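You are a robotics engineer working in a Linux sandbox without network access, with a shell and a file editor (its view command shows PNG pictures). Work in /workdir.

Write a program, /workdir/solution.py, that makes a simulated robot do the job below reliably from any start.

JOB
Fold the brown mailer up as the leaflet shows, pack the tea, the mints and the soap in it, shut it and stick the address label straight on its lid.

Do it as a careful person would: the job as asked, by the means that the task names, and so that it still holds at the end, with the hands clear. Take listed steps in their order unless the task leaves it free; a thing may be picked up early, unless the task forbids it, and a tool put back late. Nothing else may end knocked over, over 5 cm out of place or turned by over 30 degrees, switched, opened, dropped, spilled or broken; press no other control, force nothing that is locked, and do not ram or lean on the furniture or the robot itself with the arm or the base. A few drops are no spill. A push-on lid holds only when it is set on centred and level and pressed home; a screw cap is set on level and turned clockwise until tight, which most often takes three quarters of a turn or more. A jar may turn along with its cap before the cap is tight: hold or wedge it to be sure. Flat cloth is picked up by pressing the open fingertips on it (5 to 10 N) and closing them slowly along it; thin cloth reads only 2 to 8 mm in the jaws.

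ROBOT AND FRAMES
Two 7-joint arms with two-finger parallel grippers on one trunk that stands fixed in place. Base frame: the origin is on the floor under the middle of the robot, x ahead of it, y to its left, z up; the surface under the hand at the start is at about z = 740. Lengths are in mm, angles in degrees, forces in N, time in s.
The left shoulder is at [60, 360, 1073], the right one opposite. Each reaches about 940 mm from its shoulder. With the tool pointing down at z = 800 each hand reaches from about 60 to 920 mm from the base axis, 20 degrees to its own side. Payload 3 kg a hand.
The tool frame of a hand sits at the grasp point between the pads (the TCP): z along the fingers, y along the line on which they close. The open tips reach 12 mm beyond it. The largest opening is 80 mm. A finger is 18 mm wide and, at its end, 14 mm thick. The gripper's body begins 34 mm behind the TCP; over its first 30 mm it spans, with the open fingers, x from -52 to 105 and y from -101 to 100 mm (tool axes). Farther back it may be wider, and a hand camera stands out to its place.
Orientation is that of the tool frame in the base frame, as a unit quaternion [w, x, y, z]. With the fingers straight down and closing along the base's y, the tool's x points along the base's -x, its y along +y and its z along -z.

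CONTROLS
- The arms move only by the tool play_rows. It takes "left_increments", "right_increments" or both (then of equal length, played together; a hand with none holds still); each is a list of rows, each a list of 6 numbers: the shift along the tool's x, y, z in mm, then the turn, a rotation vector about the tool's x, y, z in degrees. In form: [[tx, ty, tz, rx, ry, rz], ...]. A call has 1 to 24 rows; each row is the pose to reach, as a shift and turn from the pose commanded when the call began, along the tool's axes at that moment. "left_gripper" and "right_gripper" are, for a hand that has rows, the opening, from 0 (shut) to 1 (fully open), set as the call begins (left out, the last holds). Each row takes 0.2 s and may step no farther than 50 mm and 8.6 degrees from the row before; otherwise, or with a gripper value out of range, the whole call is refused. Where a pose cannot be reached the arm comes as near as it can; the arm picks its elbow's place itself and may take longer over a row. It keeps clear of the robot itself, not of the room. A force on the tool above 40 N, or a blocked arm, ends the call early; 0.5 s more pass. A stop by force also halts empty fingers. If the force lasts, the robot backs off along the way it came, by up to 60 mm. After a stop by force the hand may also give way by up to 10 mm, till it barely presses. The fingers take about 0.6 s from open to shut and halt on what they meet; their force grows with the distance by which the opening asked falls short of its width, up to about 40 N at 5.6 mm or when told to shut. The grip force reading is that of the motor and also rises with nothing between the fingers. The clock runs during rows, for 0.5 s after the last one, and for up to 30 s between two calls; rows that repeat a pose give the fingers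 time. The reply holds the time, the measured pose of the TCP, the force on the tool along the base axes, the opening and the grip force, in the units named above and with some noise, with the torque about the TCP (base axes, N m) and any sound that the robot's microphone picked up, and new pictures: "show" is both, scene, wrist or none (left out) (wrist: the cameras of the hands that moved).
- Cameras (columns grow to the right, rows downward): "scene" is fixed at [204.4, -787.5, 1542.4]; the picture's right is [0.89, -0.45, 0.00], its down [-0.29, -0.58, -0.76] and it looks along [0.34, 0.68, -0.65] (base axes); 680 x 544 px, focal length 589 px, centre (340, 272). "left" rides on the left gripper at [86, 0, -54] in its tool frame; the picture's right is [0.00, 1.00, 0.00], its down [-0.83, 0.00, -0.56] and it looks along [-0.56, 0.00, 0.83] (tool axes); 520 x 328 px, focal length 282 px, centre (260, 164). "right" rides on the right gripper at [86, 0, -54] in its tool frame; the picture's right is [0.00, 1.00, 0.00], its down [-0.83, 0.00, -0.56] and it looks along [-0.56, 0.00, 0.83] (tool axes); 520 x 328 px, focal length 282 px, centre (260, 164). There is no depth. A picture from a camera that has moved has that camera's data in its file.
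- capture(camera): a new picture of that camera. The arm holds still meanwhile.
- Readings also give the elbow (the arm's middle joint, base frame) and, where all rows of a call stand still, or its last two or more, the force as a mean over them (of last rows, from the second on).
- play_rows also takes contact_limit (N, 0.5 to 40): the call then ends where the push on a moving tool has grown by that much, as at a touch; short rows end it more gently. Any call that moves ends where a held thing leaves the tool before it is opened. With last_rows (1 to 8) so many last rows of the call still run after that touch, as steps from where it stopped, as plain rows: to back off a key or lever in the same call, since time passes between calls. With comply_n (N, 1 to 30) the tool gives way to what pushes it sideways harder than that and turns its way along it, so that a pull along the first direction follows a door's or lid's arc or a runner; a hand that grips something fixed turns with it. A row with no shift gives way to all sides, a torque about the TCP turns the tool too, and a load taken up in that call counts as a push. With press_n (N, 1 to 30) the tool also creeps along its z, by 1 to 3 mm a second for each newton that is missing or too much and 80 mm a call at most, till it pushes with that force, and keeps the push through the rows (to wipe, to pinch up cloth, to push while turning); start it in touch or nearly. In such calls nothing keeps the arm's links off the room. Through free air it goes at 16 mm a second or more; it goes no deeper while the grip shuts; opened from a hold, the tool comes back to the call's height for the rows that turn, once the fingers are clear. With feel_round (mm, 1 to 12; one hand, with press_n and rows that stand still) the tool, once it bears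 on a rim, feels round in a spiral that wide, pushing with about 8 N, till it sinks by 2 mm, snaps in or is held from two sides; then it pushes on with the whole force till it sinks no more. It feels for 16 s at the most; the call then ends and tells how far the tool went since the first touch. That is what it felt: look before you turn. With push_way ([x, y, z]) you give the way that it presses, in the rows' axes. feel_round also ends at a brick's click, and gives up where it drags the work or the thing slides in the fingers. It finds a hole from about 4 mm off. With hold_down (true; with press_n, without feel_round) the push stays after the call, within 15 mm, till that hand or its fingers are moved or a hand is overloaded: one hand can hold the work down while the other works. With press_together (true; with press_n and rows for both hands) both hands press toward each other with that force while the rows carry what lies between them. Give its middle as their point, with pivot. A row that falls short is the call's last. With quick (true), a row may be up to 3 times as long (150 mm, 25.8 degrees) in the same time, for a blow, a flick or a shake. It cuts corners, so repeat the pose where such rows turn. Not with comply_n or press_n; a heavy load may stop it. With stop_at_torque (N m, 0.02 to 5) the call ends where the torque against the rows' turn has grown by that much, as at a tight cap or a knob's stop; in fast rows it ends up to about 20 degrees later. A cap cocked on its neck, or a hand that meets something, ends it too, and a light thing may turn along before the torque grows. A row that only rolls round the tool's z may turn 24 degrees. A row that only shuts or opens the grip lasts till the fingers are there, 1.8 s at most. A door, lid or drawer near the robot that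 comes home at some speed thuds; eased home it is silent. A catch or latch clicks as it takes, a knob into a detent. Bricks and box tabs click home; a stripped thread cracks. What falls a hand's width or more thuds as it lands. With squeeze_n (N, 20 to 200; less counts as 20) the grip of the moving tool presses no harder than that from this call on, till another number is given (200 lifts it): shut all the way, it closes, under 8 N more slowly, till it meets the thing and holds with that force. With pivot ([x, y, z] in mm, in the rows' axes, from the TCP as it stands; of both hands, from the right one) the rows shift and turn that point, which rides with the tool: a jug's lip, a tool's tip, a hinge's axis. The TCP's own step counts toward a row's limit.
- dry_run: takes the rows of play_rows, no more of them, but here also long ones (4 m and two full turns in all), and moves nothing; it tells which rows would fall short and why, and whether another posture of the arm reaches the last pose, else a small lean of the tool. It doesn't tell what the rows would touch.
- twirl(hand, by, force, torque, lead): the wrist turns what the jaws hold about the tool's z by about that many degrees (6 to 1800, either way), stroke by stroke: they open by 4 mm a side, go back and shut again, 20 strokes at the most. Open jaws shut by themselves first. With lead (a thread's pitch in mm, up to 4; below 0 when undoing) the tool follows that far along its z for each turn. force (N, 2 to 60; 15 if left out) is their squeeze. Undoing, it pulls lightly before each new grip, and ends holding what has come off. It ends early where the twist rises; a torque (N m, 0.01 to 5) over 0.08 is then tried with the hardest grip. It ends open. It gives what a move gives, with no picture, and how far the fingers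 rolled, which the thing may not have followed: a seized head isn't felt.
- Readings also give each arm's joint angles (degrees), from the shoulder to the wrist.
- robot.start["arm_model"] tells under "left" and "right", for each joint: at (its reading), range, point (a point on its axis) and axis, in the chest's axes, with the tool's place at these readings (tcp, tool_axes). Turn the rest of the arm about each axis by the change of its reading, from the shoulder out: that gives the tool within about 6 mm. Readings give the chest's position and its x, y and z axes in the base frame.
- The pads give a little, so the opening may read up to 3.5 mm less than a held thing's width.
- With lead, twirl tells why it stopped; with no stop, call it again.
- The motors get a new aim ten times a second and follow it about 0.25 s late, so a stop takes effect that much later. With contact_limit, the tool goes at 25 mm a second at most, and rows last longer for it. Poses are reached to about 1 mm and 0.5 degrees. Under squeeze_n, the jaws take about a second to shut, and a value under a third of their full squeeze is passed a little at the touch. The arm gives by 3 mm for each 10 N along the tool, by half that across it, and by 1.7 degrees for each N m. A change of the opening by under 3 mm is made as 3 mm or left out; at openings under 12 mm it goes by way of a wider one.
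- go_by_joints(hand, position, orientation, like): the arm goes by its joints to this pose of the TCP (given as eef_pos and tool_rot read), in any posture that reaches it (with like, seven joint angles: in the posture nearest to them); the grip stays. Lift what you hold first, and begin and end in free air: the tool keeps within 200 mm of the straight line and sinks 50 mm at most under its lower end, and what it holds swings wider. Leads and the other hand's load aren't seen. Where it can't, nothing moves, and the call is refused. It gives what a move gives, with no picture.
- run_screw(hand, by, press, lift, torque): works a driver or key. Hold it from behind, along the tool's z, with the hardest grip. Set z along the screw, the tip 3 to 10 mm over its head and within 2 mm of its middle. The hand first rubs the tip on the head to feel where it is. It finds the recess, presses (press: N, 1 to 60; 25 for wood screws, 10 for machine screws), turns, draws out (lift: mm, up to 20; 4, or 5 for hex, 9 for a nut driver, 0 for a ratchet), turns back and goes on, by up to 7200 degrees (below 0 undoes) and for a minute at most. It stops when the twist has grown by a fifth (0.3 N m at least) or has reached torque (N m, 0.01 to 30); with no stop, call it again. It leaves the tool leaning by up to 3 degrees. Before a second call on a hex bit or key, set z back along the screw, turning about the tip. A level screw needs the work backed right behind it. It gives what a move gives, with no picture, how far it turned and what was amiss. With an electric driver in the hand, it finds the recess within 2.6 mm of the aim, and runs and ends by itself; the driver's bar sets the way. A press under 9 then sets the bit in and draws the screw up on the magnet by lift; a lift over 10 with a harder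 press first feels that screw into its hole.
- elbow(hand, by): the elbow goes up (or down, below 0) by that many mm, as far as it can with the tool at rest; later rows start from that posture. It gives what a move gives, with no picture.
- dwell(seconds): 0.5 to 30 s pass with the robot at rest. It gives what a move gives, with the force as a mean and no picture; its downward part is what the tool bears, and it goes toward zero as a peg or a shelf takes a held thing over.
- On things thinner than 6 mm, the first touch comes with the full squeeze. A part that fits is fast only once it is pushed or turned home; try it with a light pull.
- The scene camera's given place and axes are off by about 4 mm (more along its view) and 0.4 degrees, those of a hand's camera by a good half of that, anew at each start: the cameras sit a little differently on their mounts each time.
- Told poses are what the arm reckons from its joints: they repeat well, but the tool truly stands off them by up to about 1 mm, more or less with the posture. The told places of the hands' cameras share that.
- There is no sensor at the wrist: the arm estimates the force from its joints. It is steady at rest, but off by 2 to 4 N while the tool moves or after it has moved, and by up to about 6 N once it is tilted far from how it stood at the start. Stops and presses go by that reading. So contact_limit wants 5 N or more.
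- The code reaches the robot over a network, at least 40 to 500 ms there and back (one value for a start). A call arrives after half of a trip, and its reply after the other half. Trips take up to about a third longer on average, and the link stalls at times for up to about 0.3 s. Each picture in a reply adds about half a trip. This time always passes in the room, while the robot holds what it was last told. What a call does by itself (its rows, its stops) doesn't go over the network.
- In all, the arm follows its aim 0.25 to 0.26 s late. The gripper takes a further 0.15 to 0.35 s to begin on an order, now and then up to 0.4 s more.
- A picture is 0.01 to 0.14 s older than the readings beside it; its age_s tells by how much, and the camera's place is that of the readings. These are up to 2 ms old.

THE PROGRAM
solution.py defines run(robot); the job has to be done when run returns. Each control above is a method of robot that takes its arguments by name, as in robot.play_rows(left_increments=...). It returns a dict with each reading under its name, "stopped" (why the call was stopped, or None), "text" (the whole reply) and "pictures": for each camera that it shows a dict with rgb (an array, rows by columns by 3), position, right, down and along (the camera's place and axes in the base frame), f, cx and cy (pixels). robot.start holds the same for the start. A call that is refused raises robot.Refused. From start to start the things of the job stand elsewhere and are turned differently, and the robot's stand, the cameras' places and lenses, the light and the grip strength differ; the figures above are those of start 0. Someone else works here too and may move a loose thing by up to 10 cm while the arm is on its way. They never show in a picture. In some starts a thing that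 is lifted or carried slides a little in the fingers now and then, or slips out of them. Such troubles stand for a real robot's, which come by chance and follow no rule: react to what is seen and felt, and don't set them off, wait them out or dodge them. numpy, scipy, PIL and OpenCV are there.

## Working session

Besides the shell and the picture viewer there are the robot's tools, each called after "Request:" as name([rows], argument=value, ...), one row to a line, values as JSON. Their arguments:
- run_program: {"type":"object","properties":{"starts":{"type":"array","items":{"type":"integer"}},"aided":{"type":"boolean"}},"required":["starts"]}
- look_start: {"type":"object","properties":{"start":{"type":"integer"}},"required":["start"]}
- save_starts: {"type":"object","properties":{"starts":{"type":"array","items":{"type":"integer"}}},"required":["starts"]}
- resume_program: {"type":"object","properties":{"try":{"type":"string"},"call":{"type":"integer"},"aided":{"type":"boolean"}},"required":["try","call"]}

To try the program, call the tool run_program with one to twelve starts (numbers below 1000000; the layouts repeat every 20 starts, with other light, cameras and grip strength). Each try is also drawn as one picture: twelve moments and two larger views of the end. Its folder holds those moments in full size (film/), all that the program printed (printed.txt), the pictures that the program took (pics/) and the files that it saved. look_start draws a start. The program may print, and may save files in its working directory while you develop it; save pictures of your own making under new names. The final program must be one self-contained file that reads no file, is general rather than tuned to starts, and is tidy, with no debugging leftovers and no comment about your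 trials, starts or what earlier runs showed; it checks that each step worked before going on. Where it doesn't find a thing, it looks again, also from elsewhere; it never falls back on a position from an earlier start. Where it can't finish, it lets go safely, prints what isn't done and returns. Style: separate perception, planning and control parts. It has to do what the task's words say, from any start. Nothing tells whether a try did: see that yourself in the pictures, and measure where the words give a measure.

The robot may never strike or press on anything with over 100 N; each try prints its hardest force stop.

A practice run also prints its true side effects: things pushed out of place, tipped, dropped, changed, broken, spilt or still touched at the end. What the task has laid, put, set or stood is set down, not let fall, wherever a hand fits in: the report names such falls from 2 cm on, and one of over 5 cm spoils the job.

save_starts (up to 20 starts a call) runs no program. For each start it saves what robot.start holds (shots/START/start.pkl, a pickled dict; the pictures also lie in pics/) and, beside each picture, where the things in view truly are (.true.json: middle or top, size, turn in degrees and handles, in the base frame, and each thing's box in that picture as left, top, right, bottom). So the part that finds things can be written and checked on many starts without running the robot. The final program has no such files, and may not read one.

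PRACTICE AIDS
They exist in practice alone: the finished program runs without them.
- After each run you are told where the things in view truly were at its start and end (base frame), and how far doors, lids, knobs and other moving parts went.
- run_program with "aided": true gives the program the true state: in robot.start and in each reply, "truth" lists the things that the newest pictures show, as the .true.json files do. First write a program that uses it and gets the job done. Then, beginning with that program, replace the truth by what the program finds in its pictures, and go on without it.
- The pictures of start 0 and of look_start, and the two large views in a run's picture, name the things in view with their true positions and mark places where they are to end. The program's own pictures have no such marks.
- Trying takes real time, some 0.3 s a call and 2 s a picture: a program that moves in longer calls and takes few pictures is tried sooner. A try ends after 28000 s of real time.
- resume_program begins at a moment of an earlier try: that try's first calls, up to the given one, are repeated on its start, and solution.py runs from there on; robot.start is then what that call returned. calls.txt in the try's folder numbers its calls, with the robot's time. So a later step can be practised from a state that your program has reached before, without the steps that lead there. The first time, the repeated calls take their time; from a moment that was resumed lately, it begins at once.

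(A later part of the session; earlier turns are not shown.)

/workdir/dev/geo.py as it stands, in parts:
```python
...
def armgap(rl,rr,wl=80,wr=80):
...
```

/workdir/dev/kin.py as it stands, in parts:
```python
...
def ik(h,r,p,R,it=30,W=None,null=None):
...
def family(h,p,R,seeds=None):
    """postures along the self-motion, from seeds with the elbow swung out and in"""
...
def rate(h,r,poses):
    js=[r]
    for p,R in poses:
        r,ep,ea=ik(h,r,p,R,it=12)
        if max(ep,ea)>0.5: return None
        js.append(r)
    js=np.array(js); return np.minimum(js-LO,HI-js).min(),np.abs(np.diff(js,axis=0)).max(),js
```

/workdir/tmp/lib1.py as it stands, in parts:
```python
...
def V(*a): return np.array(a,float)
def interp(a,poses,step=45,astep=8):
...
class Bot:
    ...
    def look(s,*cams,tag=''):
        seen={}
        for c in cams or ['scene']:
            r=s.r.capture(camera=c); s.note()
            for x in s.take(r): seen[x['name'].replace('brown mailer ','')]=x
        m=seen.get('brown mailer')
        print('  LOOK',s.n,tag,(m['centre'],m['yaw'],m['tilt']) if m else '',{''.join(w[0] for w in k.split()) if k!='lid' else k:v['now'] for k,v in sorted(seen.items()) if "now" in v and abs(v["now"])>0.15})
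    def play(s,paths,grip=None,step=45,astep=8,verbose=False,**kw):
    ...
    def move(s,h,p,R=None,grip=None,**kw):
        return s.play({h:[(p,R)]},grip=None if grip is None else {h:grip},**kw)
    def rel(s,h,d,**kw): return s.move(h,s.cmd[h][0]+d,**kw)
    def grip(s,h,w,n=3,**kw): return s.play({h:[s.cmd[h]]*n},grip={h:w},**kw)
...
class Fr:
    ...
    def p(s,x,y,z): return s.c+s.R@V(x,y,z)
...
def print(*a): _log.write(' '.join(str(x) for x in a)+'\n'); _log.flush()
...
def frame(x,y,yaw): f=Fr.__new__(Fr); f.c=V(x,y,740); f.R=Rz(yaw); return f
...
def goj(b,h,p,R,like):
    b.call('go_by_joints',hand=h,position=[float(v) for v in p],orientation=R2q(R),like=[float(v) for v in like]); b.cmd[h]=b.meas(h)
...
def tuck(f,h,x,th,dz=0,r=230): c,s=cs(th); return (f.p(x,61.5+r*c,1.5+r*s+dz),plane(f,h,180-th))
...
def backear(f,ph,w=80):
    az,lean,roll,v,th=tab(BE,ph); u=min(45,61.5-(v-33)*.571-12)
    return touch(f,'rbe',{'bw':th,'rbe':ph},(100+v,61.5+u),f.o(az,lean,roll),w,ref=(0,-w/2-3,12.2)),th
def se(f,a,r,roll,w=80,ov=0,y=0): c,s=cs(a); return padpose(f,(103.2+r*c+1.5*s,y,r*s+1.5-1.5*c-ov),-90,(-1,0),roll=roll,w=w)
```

```bash
cd /workdir; cat mk; cat dev/kin.py; cat dev/geo.py; cat dev/fake.py; cat dev/opt.py
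```

```text
#!/bin/bash
# usage: ./mk [RUN CALL] < body.py
cd /workdir; cat tmp/lib1.py > solution.py
if [ -n "$1" ]; then echo "RESUME=$(grep -h "^($2, " runs/$1*/state.txt)" >> solution.py; fi
cat >> solution.py
import numpy as np, math
from scipy.spatial.transform import Rotation as Rot
DH=[(0,333,0),(0,0,-90),(0,316,90),(82.5,0,90),(-82.5,384,-90),(0,0,90),(88,0,90)]
SIGN={'right':np.array([1,1,1,-1,1,-1,1.]),'left':np.array([-1,1,-1,-1,-1,-1,-1.])}
OFF={'right':np.array([0,0,0,0,0,180,45.]),'left':np.array([0,0,0,0,0,180,-45.])}
BASE={'right':np.array([60,-360,740.]),'left':np.array([60,360,740.])}
LO=np.array([-164,-99,-164,6,-164,-33,-209.]); HI=np.array([164,99,164,174,164,179,119.])
def _rz(d):
    c,s=math.cos(math.radians(d)),math.sin(math.radians(d)); return np.array([[c,-s,0],[s,c,0],[0,0,1.]])
MOUNT={'right':_rz(-45+180),'left':_rz(45+180)}
def frames(h,r):
    q=np.radians(SIGN[h]*r+OFF[h]); T=np.eye(4); T[:3,3]=BASE[h]; out=[]
    for (a,d,al),t in zip(DH,q):
        ca,sa=math.cos(math.radians(al)),math.sin(math.radians(al)); c,s=math.cos(t),math.sin(t)
        T=T@np.array([[c,-s,0,a],[s*ca,c*ca,-sa,-sa*d],[s*sa,c*sa,ca,ca*d],[0,0,0,1]]); out.append(T)
    E=np.eye(4); E[:3,:3]=MOUNT[h]; E[2,3]=207
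    out.append(T@E); return np.array(out)
def jac(h,F):
    z=F[:7,:3,2]*SIGN[h][:,None]; p=F[:7,:3,3]
    return np.vstack([np.cross(z,F[7,:3,3]-p).T/1000,z.T])
def ik(h,r,p,R,it=30,W=None,null=None):
    r=np.array(r,float); W=np.ones(7) if W is None else W
    for i in range(it):
        F=frames(h,r); e=np.r_[(p-F[7,:3,3])/1000,Rot.from_matrix(R@F[7,:3,:3].T).as_rotvec()]
        if np.linalg.norm(e)<1e-5: break
        J=jac(h,F); w=W.copy()
        for k in range(2):
            dq=np.degrees((w[:,None]*J.T)@np.linalg.solve(J@(w[:,None]*J.T)+1e-5*np.eye(6),e))
            hit=((r+dq>HI)|(r+dq<LO))&(w>1e-6)
            if not hit.any(): break
            w[hit]=1e-9
        r=np.clip(r+dq*min(1,10/max(1e-9,np.abs(dq).max())),LO,HI)
    F=frames(h,r)
    return r,np.linalg.norm(p-F[7,:3,3]),np.degrees(np.linalg.norm(Rot.from_matrix(R@F[7,:3,:3].T).as_rotvec()))
def track(h,r,poses,**k):
    out=[]
    for p,R in poses:
        r,ep,ea=ik(h,r,p,R,**k); out.append((r,ep,ea))
    return out
def family(h,p,R,seeds=None):
    """postures along the self-motion, from seeds with the elbow swung out and in"""
    out=[]
    for j1,j2,j3 in [(10,10,0),(-20,20,30),(-50,40,55),(-70,65,70),(45,20,-35),(80,40,-65),(100,65,-80)]:
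        for j5,j6 in ((0,60),(70,50),(-70,50)):
            for j7 in (-130,-45,40):
                r,ep,ea=ik(h,[j1,j2,j3,125,j5,j6,j7],p,R,it=60)
                if ep<0.5 and ea<0.3 and all(np.abs(r-o).max()>12 for o in out): out.append(r)
    return out
def rate(h,r,poses):
    js=[r]
    for p,R in poses:
        r,ep,ea=ik(h,r,p,R,it=12)
        if max(ep,ea)>0.5: return None
        js.append(r)
    js=np.array(js); return np.minimum(js-LO,HI-js).min(),np.abs(np.diff(js,axis=0)).max(),js
import numpy as np, math, cv2
from scipy.spatial import ConvexHull
from scipy.spatial.transform import Rotation as Rot
from kin import *
def _R(ax,d): return Rot.from_rotvec(np.array(ax,float)*d,degrees=True).as_matrix()
def boxv(x,y,z): return np.array([[a,b,c] for a in x for b in y for c in z],float)
class Convex:
    def __init__(s,name,v,sp=6):
        s.name=name; s.v=np.array(v,float); H=ConvexHull(s.v); s.eq=np.unique(H.equations.round(5),axis=0); s.tri=H.simplices; s.n=H.equations[:,:3]
        pts=[]
        for t in s.tri:
            a,b,c=s.v[t]; n=max(1,int(np.ceil(max(np.linalg.norm(b-a),np.linalg.norm(c-a),np.linalg.norm(c-b))/sp)))
            pts+=[a+(b-a)*i/n+(c-a)*j/n for i in range(n+1) for j in range(n+1-i)]
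        pts=np.array(pts); _,i=np.unique((pts/(sp*0.6)).round(),axis=0,return_index=True); s.pts=np.vstack([s.v,pts[i]])
    def sdf(s,P): return (P@s.eq[:,:3].T+s.eq[:,3]).max(1)
cyl=lambda r,z0,z1,n=12:[[r*math.cos(2*math.pi*i/n),r*math.sin(2*math.pi*i/n),z] for i in range(n) for z in(z0,z1)]
BODY=[Convex('body',np.vstack([boxv((-17,17),(-92,92),(-34,)),boxv((-21,21),(-102,102),(-44,)),boxv((-24,24),(-100,100),(-100,)),boxv((-32,32),(-30,30),(-100,))]),8),
      Convex('lamp',boxv((-52,-20),(-18,18),(-44,-82))),
      Convex('cam',boxv((-12,12),(-13,13),(-12,12))@_R((0,1,0),-34).T+(90,0,-63)),
      Convex('bracket',np.vstack([boxv((25,),(-5,5),(-98,-88)),boxv((82,),(-5,5),(-77,-67))])),
      Convex('link7',cyl(46,-100,-165),12),
      Convex('cable',boxv((-8,8),(-104,104),(-100,-122)),10)]
def _fing(sg): return [Convex('tip',boxv((-8.8,8.8),(0,sg*14.2),(-5,12.2)),2.5),
     Convex('shank',np.vstack([boxv((-8.8,8.8),(sg*8,sg*14.5),(-5,)),boxv((-10.5,10.5),(sg*12,sg*26),(-22,-34))]),4)]
FING={1:_fing(1),-1:_fing(-1)}
def hand(p,R,w):
    out=[(c,np.array(p,float),R) for c in BODY]
    for sg in(1,-1): out+=[(c,p+R@[0,sg*w/2,0],R) for c in FING[sg]]
    return out
def capsules(h,r):
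    F=frames('right',r); mir=np.array([1,1 if h=='right' else -1,1]); P=lambda i,*v:(F[i-1]@[*v,1])[:3]*mir
    return [('l1',P(1,0,0,-333),P(1,0,0,-50),62),('l2',P(2,0,0,-60),P(2,0,0,60),62),('l3',P(3,0,0,-220),P(3,0,0,-70),62),('l4',P(4,0,0,-60),P(4,0,0,60),62),
      ('l5a',P(5,0,0,-310),P(5,0,0,-210),60),('l5b',P(5,0,80,-200),P(5,0,85,-40),30),('l5c',P(5,0,75,0),P(5,0,76,0),52),('l6',P(6,0,0,-70),P(6,0,0,10),52),('l7',P(7,0,0,-45),P(7,0,0,60),46),('l7b',P(7,35,35,82),P(7,45,45,82),26)]
def segd(a,b,c,d):
    t=np.linspace(0,1,12)[:,None]; return ptseg(a+(b-a)*t,c,d).min()
def ptseg(P,c,d):
    u=d-c; t=np.clip((P-c)@u/max(u@u,1e-9),0,1); return np.linalg.norm(P-c-t[:,None]*u,axis=1)
def world(part): c,p,R=part; return c.pts@R.T+p
def gap(A,B):
    best=(1e9,'','')
    for a in A:
        Pa=None
        for b in B:
            ca=a[0].v.mean(0); cb=b[0].v.mean(0)
            lb=np.linalg.norm(a[2]@ca+a[1]-b[2]@cb-b[1])-np.linalg.norm(a[0].v-ca,axis=1).max()-np.linalg.norm(b[0].v-cb,axis=1).max()
            if lb>best[0]: continue
            if Pa is None: Pa=world(a)
            d=min(b[0].sdf((Pa-b[1])@b[2]).min(),a[0].sdf((world(b)-a[1])@a[2]).min())
            if d<best[0]: best=(d,a[0].name,b[0].name)
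    return (round(float(best[0]),1),)+best[1:]
def armgap(rl,rr,wl=80,wr=80):
    CL,CR=capsules('left',rl),capsules('right',rr); FL,FR=frames('left',rl)[7],frames('right',rr)[7]
    HL,HR=hand(FL[:3,3],FL[:3,:3],wl),hand(FR[:3,3],FR[:3,:3],wr)
    o=[gap(HL,HR)]
    o+=[(segd(a[1],a[2],b[1],b[2])-a[3]-b[3],a[0],b[0]) for a in CL[2:] for b in CR[2:]]
    for H,C,f in((HL,CR,1),(HR,CL,-1)):
        for x in H:
            P=world(x)
            o+=[(ptseg(P,c[1],c[2]).min()-c[3],)+(x[0].name,c[0])[::f] for c in C[4:]]
    m=min(o); return (round(float(m[0]),1),)+m[1:]
def lowest(H,skip=('tip',)): return min((round(float((c.v@R.T+p)[:,2].min()-740),1),c.name) for c,p,R in H if c.name not in skip)
# ---- blank
def prism(name,poly): return Convex(name,[[x,y,z] for x,y in poly for z in(-1.5,1.5)],4)
def rectp(x0,x1,y0,y1): return [(x0,y0),(x1,y0),(x1,y1),(x0,y1)]
PAN={'base':(None,None,None,rectp(-103,103,-61.5,61.5)),
 'fw':('base',(0,-61.5),(-1,0),rectp(-101,101,-126.7,-61.5)),'bw':('base',(0,61.5),(1,0),rectp(-101,101,61.5,126.6)),
 'lid':('bw',(0,126.6),(1,0),rectp(-93,93,126.6,246)),'tf':('lid',(0,246.1),(1,0),[(-87.3,246),(87.3,246),(87.3,285),(82,298),(68,304),(-68,304),(-82,298),(-87.3,285)])}
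for k,sg in(('r',1),('l',-1)):
    m=lambda P,sy=1:[(sg*x,sy*y) for x,y in P]; ax=(0,-sg)
    ear=[(101,65),(154,65),(157.5,68.5),(157.5,109),(133,123),(101,125)]
    PAN[k+'fe']=('fw',(sg*99.9,0),ax,m(ear,-1)); PAN[k+'be']=('bw',(sg*99.9,0),ax,m(ear))
    PAN[k+'ow']=('base',(sg*103.2,0),ax,m(rectp(103.2,168.3,-63,63))); PAN[k+'wt']=(k+'ow',(sg*168.3,0),ax,m(rectp(168.3,175,-59.3,59.3)))
    PAN[k+'iw']=(k+'wt',(sg*175,0),ax,m([(175,-59),(238.3,-56.3),(238.3,56.3),(175,59)]))
    PAN[k+'lw']=('lid',(sg*92,0),ax,m([(93,129.5),(100,129.5),(112,135),(125,146),(137,161),(148,179),(148,220),(93,239)]))
PC={k:prism(k,v[3]) for k,v in PAN.items()}
def blank(c,yaw,ang,skip=()):
    T={'base':(np.array([c[0],c[1],741.5]),_R((0,0,1),yaw))}
    for k,(par,piv,ax,_) in PAN.items():
        if par is None: continue
        p,R=T[par]; Q=_R((*ax,0),ang.get(k,0)); v=np.array([*piv,0.]); T[k]=(p+R@(v-Q@v),R@Q)
    return [(PC[k],*T[k]) for k in PAN if k not in skip]
def render(groups,caps=(),views=((200,25),),centre=(450,0,790),scale=1.5,size=(640,480)):
    ims=[]
    for az,el in views:
        d=-np.array([math.cos(math.radians(el))*math.cos(math.radians(az)),math.cos(math.radians(el))*math.sin(math.radians(az)),math.sin(math.radians(el))])
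        rt=np.array([-math.sin(math.radians(az)),math.cos(math.radians(az)),0]); dn=np.cross(d,rt); M=np.array([rt,dn,d])
        im=np.full((size[1],size[0],3),235,np.uint8); zb=np.full(size[::-1],1e9)
        def tri(v,col):
            q=(v-centre)@M.T; u=q[:,:2]*scale+np.array(size)/2
            x0,y0=np.maximum(np.floor(u.min(0)).astype(int),0); x1,y1=np.minimum(np.ceil(u.max(0)).astype(int)+1,size)
            if x0>=x1 or y0>=y1: return
            A=np.column_stack([u,np.ones(3)])
            if abs(np.linalg.det(A))<1e-6: return
            X,Y=np.meshgrid(np.arange(x0,x1),np.arange(y0,y1)); B=np.stack([X,Y,X*0+1],-1)@np.linalg.inv(A)
            z=B@q[:,2]; m=(B.min(-1)>=-1e-6)&(z<zb[y0:y1,x0:x1]); zb[y0:y1,x0:x1][m]=z[m]; im[y0:y1,x0:x1][m]=col
        L=-d+0.5*rt-0.8*dn; L/=np.linalg.norm(L)
        for parts,col in groups:
            for c,p,R in parts:
                for t,n in zip(c.tri,c.n):
                    if (R@n)@d<0: tri(c.v[t]@R.T+p,np.array(col)*(0.6+0.4*((R@n)@L)))
        for (nm,a,b,r),col in caps:
            sp=np.array([[math.cos(e)*math.cos(t),math.cos(e)*math.sin(t),math.sin(e)] for e in np.linspace(-1.3,1.3,5) for t in np.linspace(0,6.28,9)[:-1]])*r
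            v=np.vstack([a+sp,b+sp]); H=ConvexHull(v)
            for t,n in zip(H.simplices,H.equations[:,:3]):
                if n@d<0: tri(v[t],np.array(col)*(0.6+0.4*(n@L)))
        e=(np.abs(np.diff(zb,axis=0,prepend=zb[:1]))>6)|(np.abs(np.diff(zb,axis=1,prepend=zb[:,:1]))>6); im[e]=im[e]//3
        ims.append(im)
    return np.hstack(ims)
"""Kinematic stand-in for the robot: checks reach and clearances of a program offline."""
import sys,pickle; sys.path+=['/workdir/dev','/workdir/tmp']
from geo import *
def R2q(R): x,y,z,w=Rot.from_matrix(R).as_quat(); return [w,x,y,z]
class Fake:
    Refused=Exception
    def __init__(s,start=None,joints=None,quiet=False):
        st=pickle.load(open(f'/workdir/shots/{start}/start.pkl','rb'))
        s.j={h:np.array(joints[h] if joints else st[h+'_joint angles']) for h in('left','right')}; s.w={'left':80,'right':80}; s.n=0; s.hist=[]; s.bad=[]; s.quiet=quiet
        s.start=s.reply()
        from truth import truth
        s.start['truth']=list(truth(start).values())
    def reply(s):
        r={'stopped':None,'text':'','time':0,'pictures':{}}
        for h in s.j:
            F=frames(h,s.j[h])[7]; r.update({h+'_eef_pos':F[:3,3].round(1).tolist(),h+'_tool_rot':R2q(F[:3,:3]),h+'_wrist_force':[0,0,0],h+'_torque':[0,0,0],h+'_grip_width':s.w[h],h+'_grip_force':0,h+'_joint angles':s.j[h].round(1).tolist()})
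        return r
    def go_by_joints(s,hand,position,orientation,like=None):
        s.n+=1; w,x,y,z=orientation; s.j[hand],ep,ea=ik(hand,s.j[hand] if like is None else like,np.array(position),Rot.from_quat([x,y,z,w]).as_matrix(),it=200); return s.reply()
    def capture(s,camera): s.n+=1; return {'truth':[],'pictures':{}}
    def dwell(s,seconds): s.n+=1; return s.reply()
    def play_rows(s,**a):
        s.n+=1; H=[h for h in s.j if h+'_increments' in a]; F0={h:frames(h,s.j[h])[7] for h in H}; worst=(1e9,); low=(1e9,); short=0
        for h in H:
            if h+'_gripper' in a: s.w[h]=a[h+'_gripper']*80
        N=len(a[H[0]+'_increments'])
        for i in range(N):
            for h in H:
                row=np.array(a[h+'_increments'][i]); p=F0[h][:3,3]+F0[h][:3,:3]@row[:3]; R=F0[h][:3,:3]@Rot.from_rotvec(row[3:],degrees=True).as_matrix()
                s.j[h],ep,ea=ik(h,s.j[h],p,R); short=max(short,ep,ea); low=min(low,lowest(hand(p,R,s.w[h]))+(h,))
            if i%3==2 or i==N-1: worst=min(worst,armgap(s.j['left'],s.j['right'],s.w['left'],s.w['right']))
        s.hist.append(({h:s.j[h].copy() for h in s.j},dict(s.w)))
        marg={h:np.minimum(s.j[h]-LO,HI-s.j[h]) for h in H}
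        if worst[0]<25 or low[0]<4 or short>0.5 or min(m.min() for m in marg.values())<4:
            s.bad.append((min(worst[0],low[0]*4,-short*10 if short>0.5 else 99,min(m.min() for m in marg.values())*4),f'[call {s.n}] gap {worst} low {low} short {short:.1f} '+str({h[0]:s.j[h].round().astype(int).tolist() for h in H})))
        return s.reply()
    def show(s,k,c,yaw,ang,out='/workdir/tmp/a.png',**kw):
        j,w=s.hist[k]; G=[(blank(c,yaw,ang),(200,150,90))]; C=[]
        for h,col in(('left',(120,160,255)),('right',(255,130,130))):
            F=frames(h,j[h])[7]; G.append((hand(F[:3,3],F[:3,:3],w[h]),col)); C+=[(x,col) for x in capsules(h,j[h])[4:]]
        cv2.imwrite(out,render(G,C,centre=(c[0],c[1],830),**kw)[...,::-1])
if __name__=='__main__':
    import importlib.util,io,contextlib
    sp=importlib.util.spec_from_file_location('sol','/workdir/solution.py'); m=importlib.util.module_from_spec(sp); sp.loader.exec_module(m)
    f=Fake(int(sys.argv[1]))
    if getattr(m,'RESUME',None):
        f.n=m.RESUME[0]
        for h in f.j:
            p,R=map(np.array,m.RESUME[1][h]); j=m.RESUME[2][h] if len(m.RESUME)>2 else f.j[h]; f.j[h]=ik(h,np.array(j),p,R,it=300)[0]
        f.start=dict(f.reply(),truth=f.start['truth'])
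    with contextlib.redirect_stdout(io.StringIO()): m.run(f)
    print('calls',f.n,'flagged',len(f.bad)); [print(t) for _,t in sorted(f.bad)[:4]]
    if len(sys.argv)>2: exec(sys.argv[2])
import sys,os; sys.path+=['/workdir/dev','/workdir/tmp']
os.chdir('/tmp'); import builtins; exec(open('/workdir/tmp/lib1.py').read()); print=builtins.print; os.chdir('/workdir')
import geo
def clear(f,A,p,R,w,contact=(),others=()):
    B=geo.blank(f.c,math.degrees(math.atan2(f.R[1,0],f.R[0,0])),A); H=geo.hand(p,R,w)
    body,fing=H[:6],H[6:]
    o=[geo.gap(body,B),geo.gap(fing,[x for x in B if x[0].name not in contact]),geo.lowest(H)]
    for O in others: o.append(geo.gap(H,O))
    return min(o)
def descend(knots,X,steps,score,samples,iters=8,lo=None,hi=None,smooth=None):
    X=np.array(X,float); steps=np.array(steps,float)
    val=lambda X,t:score(t,[np.interp(t,knots,X[:,j]) for j in range(X.shape[1])])
    def cost(X,i):
        a,c=knots[max(i-1,0)],knots[min(i+1,len(knots)-1)]
        v=np.array([val(X,t)[0] for t in samples if a<=t<=c])
        return np.exp(-v/4).sum()+(0 if smooth is None else ((np.diff(X,axis=0)*smooth)**2/np.diff(knots)[:,None]).sum())
    for it in range(iters):
        for i in range(len(knots)):
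            c0=cost(X,i)
            for j in np.nonzero(steps)[0]:
                for sg in(1,-1):
                    Y=X.copy(); Y[i,j]+=sg*steps[j]
                    if lo is not None: Y=np.clip(Y,lo,hi)
                    if (Y==X).all(): continue
                    c=cost(Y,i)
                    if c<c0: X,c0=Y,c; break
        if it%3==2: steps/=2
    for k,x in zip(knots,X): print(k,x.round(1).tolist())
    print([(t,)+val(X,t) for t in samples]); return X
```

```bash
cd /workdir; ls runs/039_start9 runs/039_start9/*/ | head -60; cat runs/039_start9/log.txt
```

```text
runs/039_start9:
calls.txt
film
film.png
log.txt
pics
printed.txt
solution.py
state.txt

runs/039_start9/film/:
00_69s.png
01_74s.png
02_76s.png
03_84s.png
04_86s.png
05_91s.png
06_95s.png
07_99s.png
08_103s.png
09_112s.png
10_112s.png
11_112s.png

runs/039_start9/pics/:
067_scene.json
067_scene.png
069_scene.json
069_scene.png
074_scene.json
074_scene.png
076_scene.json
076_scene.png
080_scene.json
080_scene.png
083_scene.json
083_scene.png
085_scene.json
085_scene.png
087_scene.json
087_scene.png
089_scene.json
089_scene.png
095_scene.json
095_scene.png
   #53 left p=[417.5  39.4 787. ] err=[ 0.8 -1.2  2.6] rerr=[-0.2  0.2 -0.3] F=[1.6, 2.8, 11.6] w=2.9 g=30.6
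  LOOK 54 120 ([440.0, -38.0, 741.0], -99.0, 0) {'bw': 61.0, 'fw': 120.4, 'llw': 0.3}
   #56 right p=[ 399.6 -104.1  810. ] err=[-0.4 -0.5  2.1] rerr=[ 0.   0.  -0.1] F=[-2.1, -1.0, 4.8] w=0.0 g=24.0
  LOOK 58 L open ([440.0, -38.0, 741.0], -99.0, 0) {'bw': 61.0, 'fw': 120.9}
   #59 right p=[ 414.7 -105.5  797.9] err=[-1.   0.6  3.5] rerr=[ 0.  0. -0.] F=[-3.6, -0.1, 6.8] w=0.0 g=24.0
  LOOK 60 138 ([440.0, -37.0, 742.0], -99.0, 0) {'bw': 61.0, 'fw': 137.9, 'lfe': -3.3, 'rfe': -3.3}
   #61 right p=[ 400.3 -103.   809.6] err=[0.3 0.6 1.7] rerr=[ 0.1 -0.1 -0.1] F=[-0.3, -0.5, 3.2] w=0.0 g=24.3
   #63 left p=[417.4  39.3 787.5] err=[ 0.7 -1.3  0.1] rerr=[-0.1  0.3 -0.1] F=[-1.7, 0.3, 2.2] w=2.9 g=30.9
  LOOK 64 repinch ([440.0, -37.0, 741.0], -99.0, 0) {'bw': 61.0, 'fw': 121.0, 'lfe': -1.3, 'rfe': -1.3, 'row': 0.2}
   #66 left p=[391.5  43.6 795. ] err=[ 1.  -1.1  7.5] rerr=[-0.2 -0.1 -0.1] F=[-1.8, 2.6, 22.0] w=2.9 g=31.6
  LOOK 67 90 ([441.0, -37.0, 742.0], -99.0, 0) {'bw': 61.1, 'fw': 90.0, 'lfe': -1.3, 'rfe': -1.3, 'row': 0.2}
   #68 right p=[ 403.3 -146.8  782.8] err=[-0.5 -0.3  0.6] rerr=[ 0.   0.  -0.1] F=[-1.5, -0.8, -0.8] w=0.0 g=24.1
  LOOK 69 ear 90 ([441.0, -37.0, 742.0], -99.0, 0) {'bw': 61.1, 'fw': 90.1, 'lfe': -1.3, 'rfe': 86.5, 'row': 0.2}
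   #70 right p=[399.9 -95.3 782.6] err=[-0.4 -0.   0.4] rerr=[ 0.   0.2 -0.1] F=[0.2, -0.8, -1.0] w=0.0 g=24.0
  LOOK 71 ear 170 ([441.0, -37.0, 742.0], -99.0, 0) {'bw': 61.1, 'fw': 89.9, 'lfe': -1.3, 'rfe': 169.9, 'row': 0.2}
   #72 right p=[ 392.7 -162.4  782.3] err=[-0.6  0.1  0.1] rerr=[ 0.2 -0.  -0.1] F=[-1.2, 1.2, -0.8] w=0.0 g=24.7
  LOOK 73 ear back ([441.0, -38.0, 742.0], -99.0, 0) {'fw': 90.0, 'lfe': -1.3, 'rfe': 88.1, 'row': 0.2}
  LOOK 78 free ([441.0, -37.0, 741.0], -99.0, 0) {'bw': 61.2, 'fw': 76.4, 'lfe': -1.3, 'rfe': 88.0, 'row': 0.2}
```

```bash
cd /workdir; cat > tmp/t5.py <<'E'
exec(open('/workdir/dev/opt.py').read())
import kin
f=frame(441,-37,-99); X=-60
T=lambda th,dz=0,r=230:tuck(f,'left',X,th,dz,r)
(p,R),th=backear(f,-8)
start=(p+f.R@V(70,0,70),R)
path=[(p+f.R@V(35,0,10),R),(p,R)]+[backear(f,a)[0] for a in list(range(-5,161,5))+[162]+list(range(150,69,-10))]
ths=[85,85]+[backear(f,a)[1] for a in list(range(-5,161,5))+[162]+list(range(150,69,-10))]
jl=kin.ik('left',[-42.9, 61.4, 81.1, 145.9, -95.0, 62.2, 6.2],f.p(X,0,290),f.o(180),it=200)[0]
jl=kin.ik('left',jl,*T(64,0,285),it=200)[0]; jl=kin.ik('left',jl,*T(85),it=200)[0]
print(jl.round())
for r in kin.family('right',*start):
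    o=kin.rate('right',r,path)
    if o is None: continue
    g=min(geo.armgap(kin.ik('left',jl,*T(t))[0],j,3,80) for j,t in list(zip(o[2][1:],ths))[::4])
    print(r.round(),round(o[0]),round(o[1]),g,o[2][-10].round())
E
python tmp/t5.py
```

```text
[-31.  73.  93. 108. -68.  90. -23.]
[   1.   14.    2.  136.   52.   44. -127.] 1 26 (-50.4, 'body', 'l6') [  58.   40.  -15.  106.  162.  -24. -108.]
[ -15.   15.   18.  137.   47.   41. -124.] 0 28 (-49.6, 'body', 'l6') [  58.   40.  -16.  106.  163.  -24. -109.]
[-81.  71.  75. 136. -55.  46. -54.] 13 25 (54.5, 'body', 'link7') [ -41.   79.   77.  134. -112.   78.  106.]
[-84.  84.  79. 135. -66.  56. -48.] 0 16 (54.5, 'body', 'link7') [ -45.   98.   82.  135. -122.   93.   99.]
[  31.   16.  -28.  135.   59.   50. -132.] 0 13 (-49.7, 'body', 'l6') [  58.   40.  -16.  106.  163.  -24. -109.]
[  51.   22.  -49.  135.   66.   57. -135.] 1 24 (-46.5, 'body', 'l5c') [ 40.  38.   9. 111. 127. -30. -78.]
[  65.   32.  -64.  134.   74.   66. -138.] 23 46 (31.9, 'body', 'l5c') [ 91.  38. -43. 136.  52.   8.  15.]
[  76.   57.  -79.  133.   89.   89. -141.] 19 18 (54.5, 'body', 'link7') [106.  52. -57. 133.  76.  22.   0.]
```

```bash
cd /workdir; ./mk 039 78 <<'E'
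def run(robot):
    b=Bot(robot); f=frame(441,-37,-99); X=-60
    T=lambda th,dz=0,r=230:tuck(f,'left',X,th,dz,r)
    b.move('right',f.p(230,0,160),f.o(-20))
    b.play({'left':[(f.p(X,0,290),f.o(180)),T(64,0,285)]},grip={'left':60}); b.play({'left':[T(61)]},step=15); b.grip('left',0,n=4,verbose=True); b.look(tag='tuck')
    b.play({'left':[T(a,-1) for a in range(64,86,3)]+[T(85,-5)]},verbose=True); b.look(tag='85')
    (p,R),th=backear(f,-8)
    goj(b,'right',p+f.R@V(70,0,100),R,[76,57,-79,133,89,89,-141])
    b.play({'right':[(p+f.R@V(70,0,70),R),(p+f.R@V(35,0,10),R),(p,R)]},grip={'right':80})
    for rng in (range(-5,46,5),range(50,91,5),list(range(95,161,5))+[162],range(150,69,-10)):
        P=[backear(f,a) for a in rng]
        b.play({'right':[x[0] for x in P],'left':[T(x[1],-5) for x in P]},verbose=True,astep=8.5); b.look(tag='ear %d'%rng[-1])
    b.play({'right':[(f.p(170,-20,110),f.o(-90))]}); b.play({'left':[T(a,-5) for a in range(78,91,3)]},verbose=True); b.look(tag='90')
    p,R=se(f,0,146,2.5,ov=-.6); b.play({'right':[(p+V(0,0,70),R),(p+V(0,0,5),R)]}); b.move('right',p-V(0,0,.7),step=1,verbose=True)
    b.move('right',se(f,0,132.5,2.5,ov=.1)[0],step=1,verbose=True); b.look(tag='preload')
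    b.play({'right':[se(f,a,132.5,min(2.5+a,20),ov=-.6) for a in (0,.5,1,2,3,4,5.5,7,8.5,10,*range(12,41,2))]},verbose=True); b.look(tag='40')
    b.play({'right':[se(f,a,np.interp(a,[40,70],[132.5,122]),20) for a in range(43,86,3)]},verbose=True); b.look(tag='85')
    b.play({'right':[se(f,a,np.interp(a,[30,45,70],[150,132,122]),20) for a in range(80,29,-5)]},verbose=True); b.look(tag='free')
E
python dev/fake.py 9
```

```text
calls 109 flagged 1
[call 106] gap (21.0, 'lamp', 'body') low (101.2, 'shank', 'right') short 0.0 {'r': [87, 0, -52, 153, 49, 19, -2]}
```

Request:
resume_program(try="039_start9", call=78, aided=true)

```text
start 9: the program crashed; ended at 127 s after 9 calls; force stops 2, the hardest at 216 N; side effects: wo label is still touched; wo box flap is still touched; picture: runs/040_start9/film.png
truly, at the start (base frame, mm): brown mailer middle [424.0, -83.0, 741.0], turned -100.0 degrees; tea middle [649.0, 225.0, 750.0], turned 138.0 degrees; brown mailer inside top [428.0, -83.0, 743.0], turned -100.0 degrees; mints middle [349.0, 289.0, 749.0], turned -126.0 degrees; soap middle [568.0, 356.0, 750.0], turned -34.0 degrees; address label middle [539.0, -387.0, 815.0], turned -125.0 degrees; brown mailer left inner wall middle [460.0, 121.0, 741.0], turned to 0.0 degrees (shut 90.0, open 0.0); brown mailer left wall top middle [453.0, 87.0, 741.0], turned to 0.0 degrees (shut 90.0, open 0.0); brown mailer left outer wall middle [447.0, 51.0, 741.0], turned to 0.0 degrees (shut 90.0, open 0.0); brown mailer left back ear middle [537.0, 27.0, 741.0], turned to 0.0 degrees (shut 90.0, open 0.0); brown mailer right lid wing middle [588.0, -229.0, 741.0], turned to 0.0 degrees (shut 90.0, open 0.0); brown mailer left front ear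 middle [354.0, 59.0, 741.0], turned to -0.0 degrees (shut 90.0, open 0.0); brown mailer lid middle [607.0, -115.0, 741.0], turned to -0.0 degrees (shut 90.0, open 0.0); brown mailer tuck flap middle [695.0, -130.0, 741.0], turned to -0.0 degrees (shut 90.0, open 0.0); label feeder middle [573.0, -411.0, 777.0], turned -125.0 degrees; brown mailer right back ear middle [493.0, -224.0, 741.0], turned to 0.0 degrees (shut 90.0, open 0.0)
truly, at the end (base frame, mm): brown mailer middle [437.0, -36.0, 742.0], turned -99.0 degrees; tea middle [649.0, 225.0, 750.0], turned 138.0 degrees; brown mailer inside top [441.0, -37.0, 743.0], turned -99.0 degrees; mints middle [349.0, 289.0, 749.0], turned -126.0 degrees; soap middle [568.0, 356.0, 750.0], turned -34.0 degrees; address label middle [540.0, -387.0, 815.0], turned -126.0 degrees; brown mailer tuck flap middle [521.0, -50.0, 954.0], turned to 1.5 degrees (shut 90.0, open 0.0); brown mailer right lid wing middle [494.0, -163.0, 866.0], turned to 0.1 degrees (shut 90.0, open 0.0); brown mailer right back ear middle [481.0, -172.0, 772.0], turned to 0.0 degrees (shut 90.0, open 0.0); brown mailer left lid wing middle [531.0, 66.0, 866.0], turned to 0.3 degrees (shut 90.0, open 0.0); brown mailer lid middle [512.0, -48.0, 866.0], turned to 1.7 degrees (shut 90.0, open 0.0); brown mailer right inner wall middle [403.0, -240.0, 742.0], turned to -0.0 degrees (shut 90.0, open 0.0); brown mailer right wall top middle [409.0, -206.0, 742.0], turned to -0.0 degrees (shut 90.0, open 0.0); brown mailer right outer wall middle [415.0, -170.0, 742.0], turned to 0.1 degrees (shut 90.0, open 0.0); label feeder middle [573.0, -411.0, 777.0], turned -126.0 degrees; brown mailer back wall middle [502.0, -47.0, 774.0], turned to 82.3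 degrees (shut 90.0, open 0.0)
truly, parts that move: brown mailer left inner wall turns from 90 (shut) to 0 (open) degrees: 0 at the start, 0 to 0 on the way, 0 at the end; brown mailer left wall top turns from 90 (shut) to 0 (open) degrees: 0 at the start, 0 to 0 on the way, 0 at the end; brown mailer left outer wall turns from 90 (shut) to 0 (open) degrees: 0 at the start, 0 to 0 on the way, 0 at the end; brown mailer left back ear turns from 90 (shut) to 0 (open) degrees: 0 at the start, 0 to 0.1 on the way, 0.1 at the end; brown mailer right lid wing turns from 90 (shut) to 0 (open) degrees: 0 at the start, 0 to 0.1 on the way, 0.1 at the end; brown mailer left front ear turns from 90 (shut) to 0 (open) degrees: -0 at the start, -3.3 to -0 on the way, -1.3 at the end; brown mailer lid turns from 90 (shut) to 0 (open) degrees: -0 at the start, -0 to 1.8 on the way, 1.7 at the end; brown mailer tuck flap turns from 90 (shut) to 0 (open) degrees: -0 at the start, -0 to 1.5 on the way, 1.5 at the end
Traceback (most recent call last):
  File "solution.py", line 171, in run
    b.play({'right':[(p+f.R@V(70,0,70),R),(p+f.R@V(35,0,10),R),(p,R)]},grip={'right':80})
    ~~~~~~^^^^^^^^^^^^^^^^^^^^^^^^^^^^^^^^^^^^^^^^^^^^^^^^^^^^^^^^^^^^^^^^^^^^^^^^^^^^^^^
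  File "solution.py", line 65, in play
    raise RuntimeError('short')
RuntimeError: short
```

```bash
cd /workdir; cat runs/040*/log.txt; tail -12 runs/040*/calls.txt | cut -c1-300; ls runs/040*/film runs/040*/pics
```

```text
   #82 left p=[621.2  -6.2 943.4] err=[-0.1 -1.4  0.7] rerr=[-0.  -0.1 -0.1] F=[-0.7, -1.2, 0.0] w=2.9 g=31.0
  LOOK 83 tuck ([441.0, -37.0, 742.0], -99.0, 0) {'bw': 61.2, 'llw': 0.3, 'rfe': 88.0, 'row': 0.2}
   #84 left p=[531.2   8.  970.6] err=[ 0.3 -1.5  5. ] rerr=[-0.2 -0.4 -0.3] F=[2.8, 0.2, 10.1] w=2.9 g=30.6
  LOOK 85 85 ([436.0, -36.0, 742.0], -99.0, 0) {'bw': 82.2, 'llw': 0.3, 'lid': 1.7, 'rfe': 88.0, 'tf': 1.4}
   TXT ['stopped in row 10 (right hand): the force on the tool passed its limit at 216 N (the readings are from after the stop); the commanded pose is now the measured one']
   #87 right p=[ 538.4 -252.1  827.6] err=[ -6.7 -51.8  40.5] rerr=[-0.  -0.   0.1] F=[-0.6, -0.9, -1.4] w=80.0 g=0.1
76 110.6 s play_rows
77 111.7 s play_rows
78 111.8 s capture
79 113.0 s play_rows
80 115.8 s play_rows
81 117.2 s play_rows
82 119.2 s play_rows
83 119.3 s capture
84 121.8 s play_rows
85 121.9 s capture
86 124.5 s go_by_joints
87 127.0 s play_rows
runs/040_start9/film:
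00_69s.png
01_74s.png
02_80s.png
03_86s.png
04_93s.png
05_99s.png
06_112s.png
07_112s.png
08_119s.png
09_119s.png
10_122s.png
11_127s.png

runs/040_start9/pics:
101_scene.json
101_scene.png
107_scene.json
107_scene.png
109_scene.json
109_scene.png
```

View /workdir/runs/040_start9/film.png

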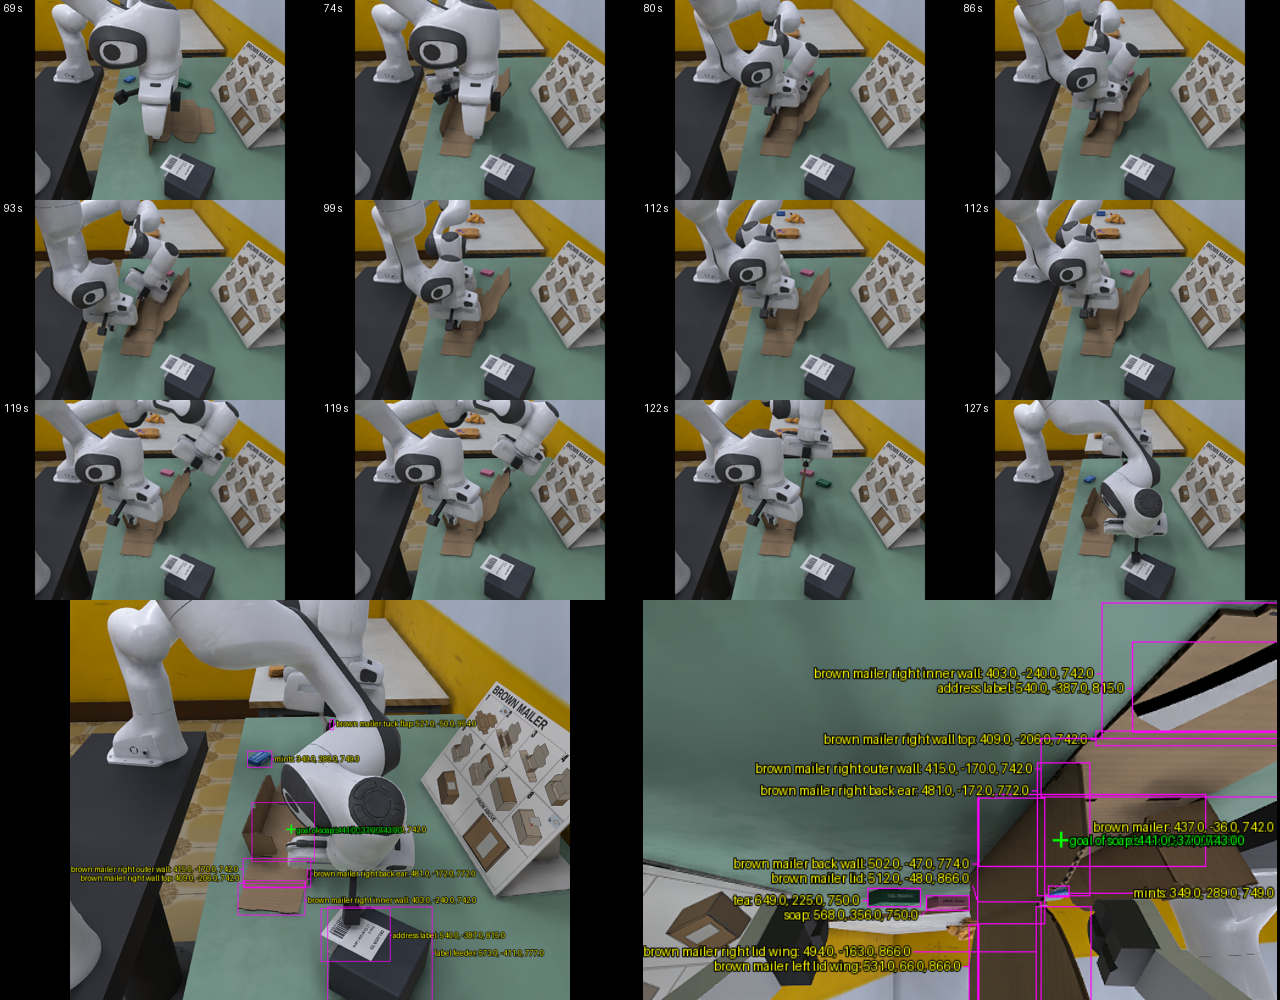

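```bash
cd /workdir
for r in 035 036 037 038; do echo == $r; grep -E "LOOK|#" runs/$r*/log.txt | cut -c1-190; done
```

```text
== 035
  LOOK 57 lifted ([429.0, -47.0, 824.0], -89.0, 112) {'bw': 89.0, 'fw': 0.7, 'lbe': 0.6}
  LOOK 61 later ([429.0, -47.0, 824.0], -89.0, 112) {'bw': 89.0, 'fw': 0.7, 'lbe': 0.6, 'lid': 23.3}
== 036
   #43 left p=[632.2   4.6 865.8] err=[-0.1 -1.   5.3] rerr=[-0.1  0.6  0. ] F=[-0.7, 1.1, 11.6] w=3.1 g=30.6
  LOOK 44 140 ([543.0, -56.0, 784.0], -99.0, 139) {'bw': 137.4, 'fw': -12.4, 'low': -2.2, 'lid': 2.1}
   #45 left p=[640.    3.7 859.8] err=[ 0.  -0.7  9.6] rerr=[-0.3  0.5 -0. ] F=[3.4, -0.7, 18.1] w=4.2 g=30.6
  LOOK 46 146 ([546.0, -56.0, 784.0], -99.0, 143) {'bw': 138.8, 'fw': -12.6, 'low': -3.9, 'lid': 4.6}
   #47 left p=[503.8  25.2 916.7] err=[-0.1 -0.7  1.3] rerr=[-0.  -0.3 -0.2] F=[0.6, -2.0, 2.7] w=2.9 g=31.2
  LOOK 48 88 ([496.0, -48.0, 803.0], -99.0, 88) {'bw': 88.4, 'fw': -0.6, 'row': -1.0}
   #49 left p=[417.9  38.7 889.9] err=[ 0.  -0.8  0.1] rerr=[-0.2 -0.  -0.5] F=[2.2, -1.6, 1.6] w=2.9 g=31.0
  LOOK 50 58 ([466.0, -43.0, 794.0], -99.0, 57) {'bw': 61.2, 'fw': 0.6}
   #51 left p=[380.3  45.1 792.7] err=[ 0.9 -0.5  1. ] rerr=[-0.3 -0.3 -0.4] F=[1.4, -2.1, 3.6] w=2.9 g=30.6
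  LOOK 52 0 ([440.0, -39.0, 742.0], -99.0, 0) {'bw': 60.8, 'fw': 78.4}
   #53 left p=[421.3  38.1 783.1] err=[ 0.6 -1.   2.8] rerr=[-0.3 -0.6 -0.3] F=[-1.1, 1.8, 11.2] w=2.9 g=31.0
  LOOK 54 128 ([439.0, -39.0, 741.0], -99.0, 0) {'bw': 39.8, 'fw': 127.7}
   #55 left p=[378.   45.3 792.9] err=[ 0.4 -0.6  0.6] rerr=[-0.3 -0.3 -0.3] F=[0.9, -2.0, 1.8] w=2.9 g=30.9
  LOOK 56 78 ([438.0, -38.0, 741.0], -99.0, 0) {'bw': 53.1, 'fw': 77.3}
  LOOK 58 open ([439.0, -38.0, 742.0], -99.0, 0) {'bw': 53.2, 'fw': 68.0}
== 037
  LOOK 50 open ([495.0, -48.0, 803.0], -99.0, 87) {'bw': 86.7, 'fw': -0.5, 'llw': 0.3, 'lid': 0.2, 'row': -1.0}
  LOOK 52 84 ([490.0, -47.0, 803.0], -99.0, 83) {'bw': 82.5, 'fw': -0.5, 'llw': 0.3, 'lid': 0.2, 'row': -1.0}
  LOOK 54 80 ([486.0, -46.0, 802.0], -99.0, 79) {'bw': 78.6, 'fw': -0.5, 'llw': 0.3, 'lid': 0.3, 'row': -1.0}
  LOOK 56 76 ([482.0, -45.0, 801.0], -100.0, 75) {'bw': 74.5, 'fw': -0.5, 'llw': 0.3, 'lid': 0.3, 'row': -1.0}
  LOOK 58 72 ([481.0, -45.0, 801.0], -100.0, 73) {'bw': 73.1, 'fw': -0.5, 'llw': 0.3, 'lid': 0.3, 'row': -1.0}
  LOOK 60 68 ([477.0, -44.0, 800.0], -100.0, 69) {'bw': 69.1, 'fw': -0.5, 'llw': 0.3, 'lid': 0.3, 'row': -0.9}
  LOOK 62 64 ([472.0, -43.0, 798.0], -99.0, 66) {'bw': 65.2, 'fw': -0.5, 'llw': 0.3, 'lid': 0.3, 'row': -0.7}
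  LOOK 64 60 ([468.0, -43.0, 796.0], -99.0, 62) {'bw': 61.5, 'fw': -0.5, 'llw': 0.3, 'lid': 0.3, 'row': -0.4}
  LOOK 66 75 ([481.0, -44.0, 801.0], -100.0, 74) {'bw': 73.6, 'fw': -0.5, 'llw': 0.3, 'lid': 0.3, 'row': -0.4}
  LOOK 68 90 ([504.0, -43.0, 803.0], -103.0, 84) {'bw': 83.1, 'fw': -0.5, 'llw': 0.3, 'lid': 0.5, 'row': -0.4}
  LOOK 70 105 ([532.0, -43.0, 803.0], -111.0, 89) {'bw': 88.9, 'llw': 0.3, 'lid': 0.4, 'row': -0.4}
  LOOK 72 120 ([549.0, -45.0, 802.0], -113.0, 104) {'bw': 103.1, 'fw': 1.0, 'llw': 0.3, 'lid': 0.6, 'row': -0.4}
  LOOK 74 133 ([558.0, -48.0, 796.0], -107.0, 118) {'bw': 117.4, 'llw': 0.3, 'lid': 0.4, 'row': -0.4}
  LOOK 76 120 ([555.0, -45.0, 803.0], -110.0, 102) {'bw': 100.6, 'fw': 0.2, 'llw': 0.3, 'lid': 1.3, 'row': -0.4}
  LOOK 78 105 ([539.0, -44.0, 815.0], -109.0, 87) {'bw': 83.4, 'fw': 0.3, 'llw': 0.3, 'lid': 1.3, 'row': -0.4}
  LOOK 80 90 ([526.0, -41.0, 801.0], -109.0, 73) {'bw': 72.5, 'fw': 0.3, 'llw': 0.3, 'lid': 0.4, 'row': -0.4}
  LOOK 82 80 ([517.0, -38.0, 797.0], -108.0, 64) {'bw': 63.6, 'fw': 0.3, 'rbe': 0.2, 'row': -0.3}
  LOOK 84 72 ([510.0, -36.0, 794.0], -108.0, 58) {'bw': 61.1, 'fw': 0.3, 'rbe': 0.2, 'row': -0.3}
  LOOK 86 64 ([507.0, -35.0, 792.0], -108.0, 54) {'bw': 60.4, 'fw': 0.3, 'rbe': 0.2, 'row': -0.3}
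== 038
   #46 right p=[ 523.  -114.4  795.4] err=[-1.8 -0.3  2.1] rerr=[-0.1 -0.2 -0.1] F=[-8.0, -1.5, 4.3] w=0.0 g=24.3
  LOOK 47 touch ([544.0, -56.0, 784.0], -99.0, 140) {'bw': 137.2, 'fw': -12.8, 'low': -2.4, 'lid': 2.5, 'rbe': -0.9, 'row': -1.5}
  LOOK 50 L out ([545.0, -55.0, 785.0], -98.0, 136) {'bw': 135.5, 'fw': -0.8, 'low': -1.7, 'row': -1.6}
   #51 right p=[ 529.2 -114.2  794.5] err=[-1.   0.7  8.3] rerr=[ 0.1 -0.7 -0.1] F=[-9.2, -2.2, 16.7] w=0.0 g=24.4
  LOOK 52 148 ([549.0, -55.0, 784.0], -98.0, 139) {'bw': 137.4, 'fw': -0.8, 'low': -1.8, 'rbe': -0.2, 'row': -2.3}
   #53 right p=[ 533.6 -114.7  794.3] err=[-0.9  0.9 15.9] rerr=[ 0.1 -1.3 -0.2] F=[-13.4, -7.1, 34.7] w=0.0 g=24.3
  LOOK 54 156 ([553.0, -56.0, 784.0], -98.0, 144) {'bw': 138.8, 'fw': -0.8, 'low': -1.8, 'lid': 5.4, 'rbe': -0.7, 'rlw': 0.2, 'row': -3.6}
   #55 right p=[ 536.5 -114.4  793.3] err=[-1.2  1.7 23.2] rerr=[ 0.1 -1.5 -0.2] F=[-2.6, -0.1, 2.1] w=2.3 g=0.0
```

```bash
cd /workdir
./mk 039 78 <<'E'
def run(robot):
    b=Bot(robot); f=frame(441,-37,-99); X=-60
    T=lambda th,dz=0,r=230:tuck(f,'left',X,th,dz,r)
    b.move('right',f.p(230,0,160),f.o(-20))
    R=f.o(0); b.play({'right':[(V(575,-295,880),R),(V(575,-295,792),R)]}); b.move('right',V(560,-480,792),step=10); b.rel('right',V(0,0,110)); b.move('right',f.p(230,0,160),f.o(-20))
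    b.play({'left':[(f.p(X,0,290),f.o(180)),T(64,0,285)]},grip={'left':60}); b.play({'left':[T(61)]},step=15); b.grip('left',0,n=4,verbose=True); b.look(tag='tuck')
    b.play({'left':[T(a,3) for a in range(64,89,3)]+[T(88,0),T(88,-3),T(88,-7),T(85,-7)]},verbose=True); b.look(tag='85')
    (p,R),th=backear(f,-8)
    goj(b,'right',p+f.R@V(70,0,100),R,[76,57,-79,133,89,89,-141])
    b.play({'right':[(p+f.R@V(70,0,70),R),(p+f.R@V(35,0,10),R),(p,R)]},grip={'right':80})
    for rng in (range(-5,46,5),range(50,91,5),list(range(95,161,5))+[162],range(150,69,-10)):
        P=[backear(f,a) for a in rng]
        b.play({'right':[x[0] for x in P],'left':[T(x[1],-7) for x in P]},verbose=True,astep=8.5); b.look(tag='ear %d'%rng[-1])
    b.play({'right':[(f.p(170,-20,110),f.o(-90))]}); b.play({'left':[T(a,-8) for a in range(78,91,3)]},verbose=True); b.look(tag='90')
    p,R=se(f,0,146,2.5,ov=-.6); b.play({'right':[(p+V(0,0,70),R),(p+V(0,0,5),R)]}); b.move('right',p-V(0,0,.7),step=1,verbose=True)
    b.move('right',se(f,0,132.5,2.5,ov=.1)[0],step=1,verbose=True); b.look(tag='preload')
    b.play({'right':[se(f,a,132.5,min(2.5+a,20),ov=-.6) for a in (0,.5,1,2,3,4,5.5,7,8.5,10,*range(12,41,2))]},verbose=True); b.look(tag='40')
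    b.play({'right':[se(f,a,np.interp(a,[40,70],[132.5,122]),20) for a in range(43,86,3)]},verbose=True); b.look(tag='85')
    b.play({'right':[se(f,a,np.interp(a,[30,45,70],[150,132,122]),20) for a in range(80,29,-5)]},verbose=True); b.look(tag='free')
E
python dev/fake.py 9
```

```text
calls 113 flagged 1
[call 110] gap (21.0, 'lamp', 'body') low (101.2, 'shank', 'right') short 0.0 {'r': [87, 0, -52, 153, 49, 19, -2]}
```

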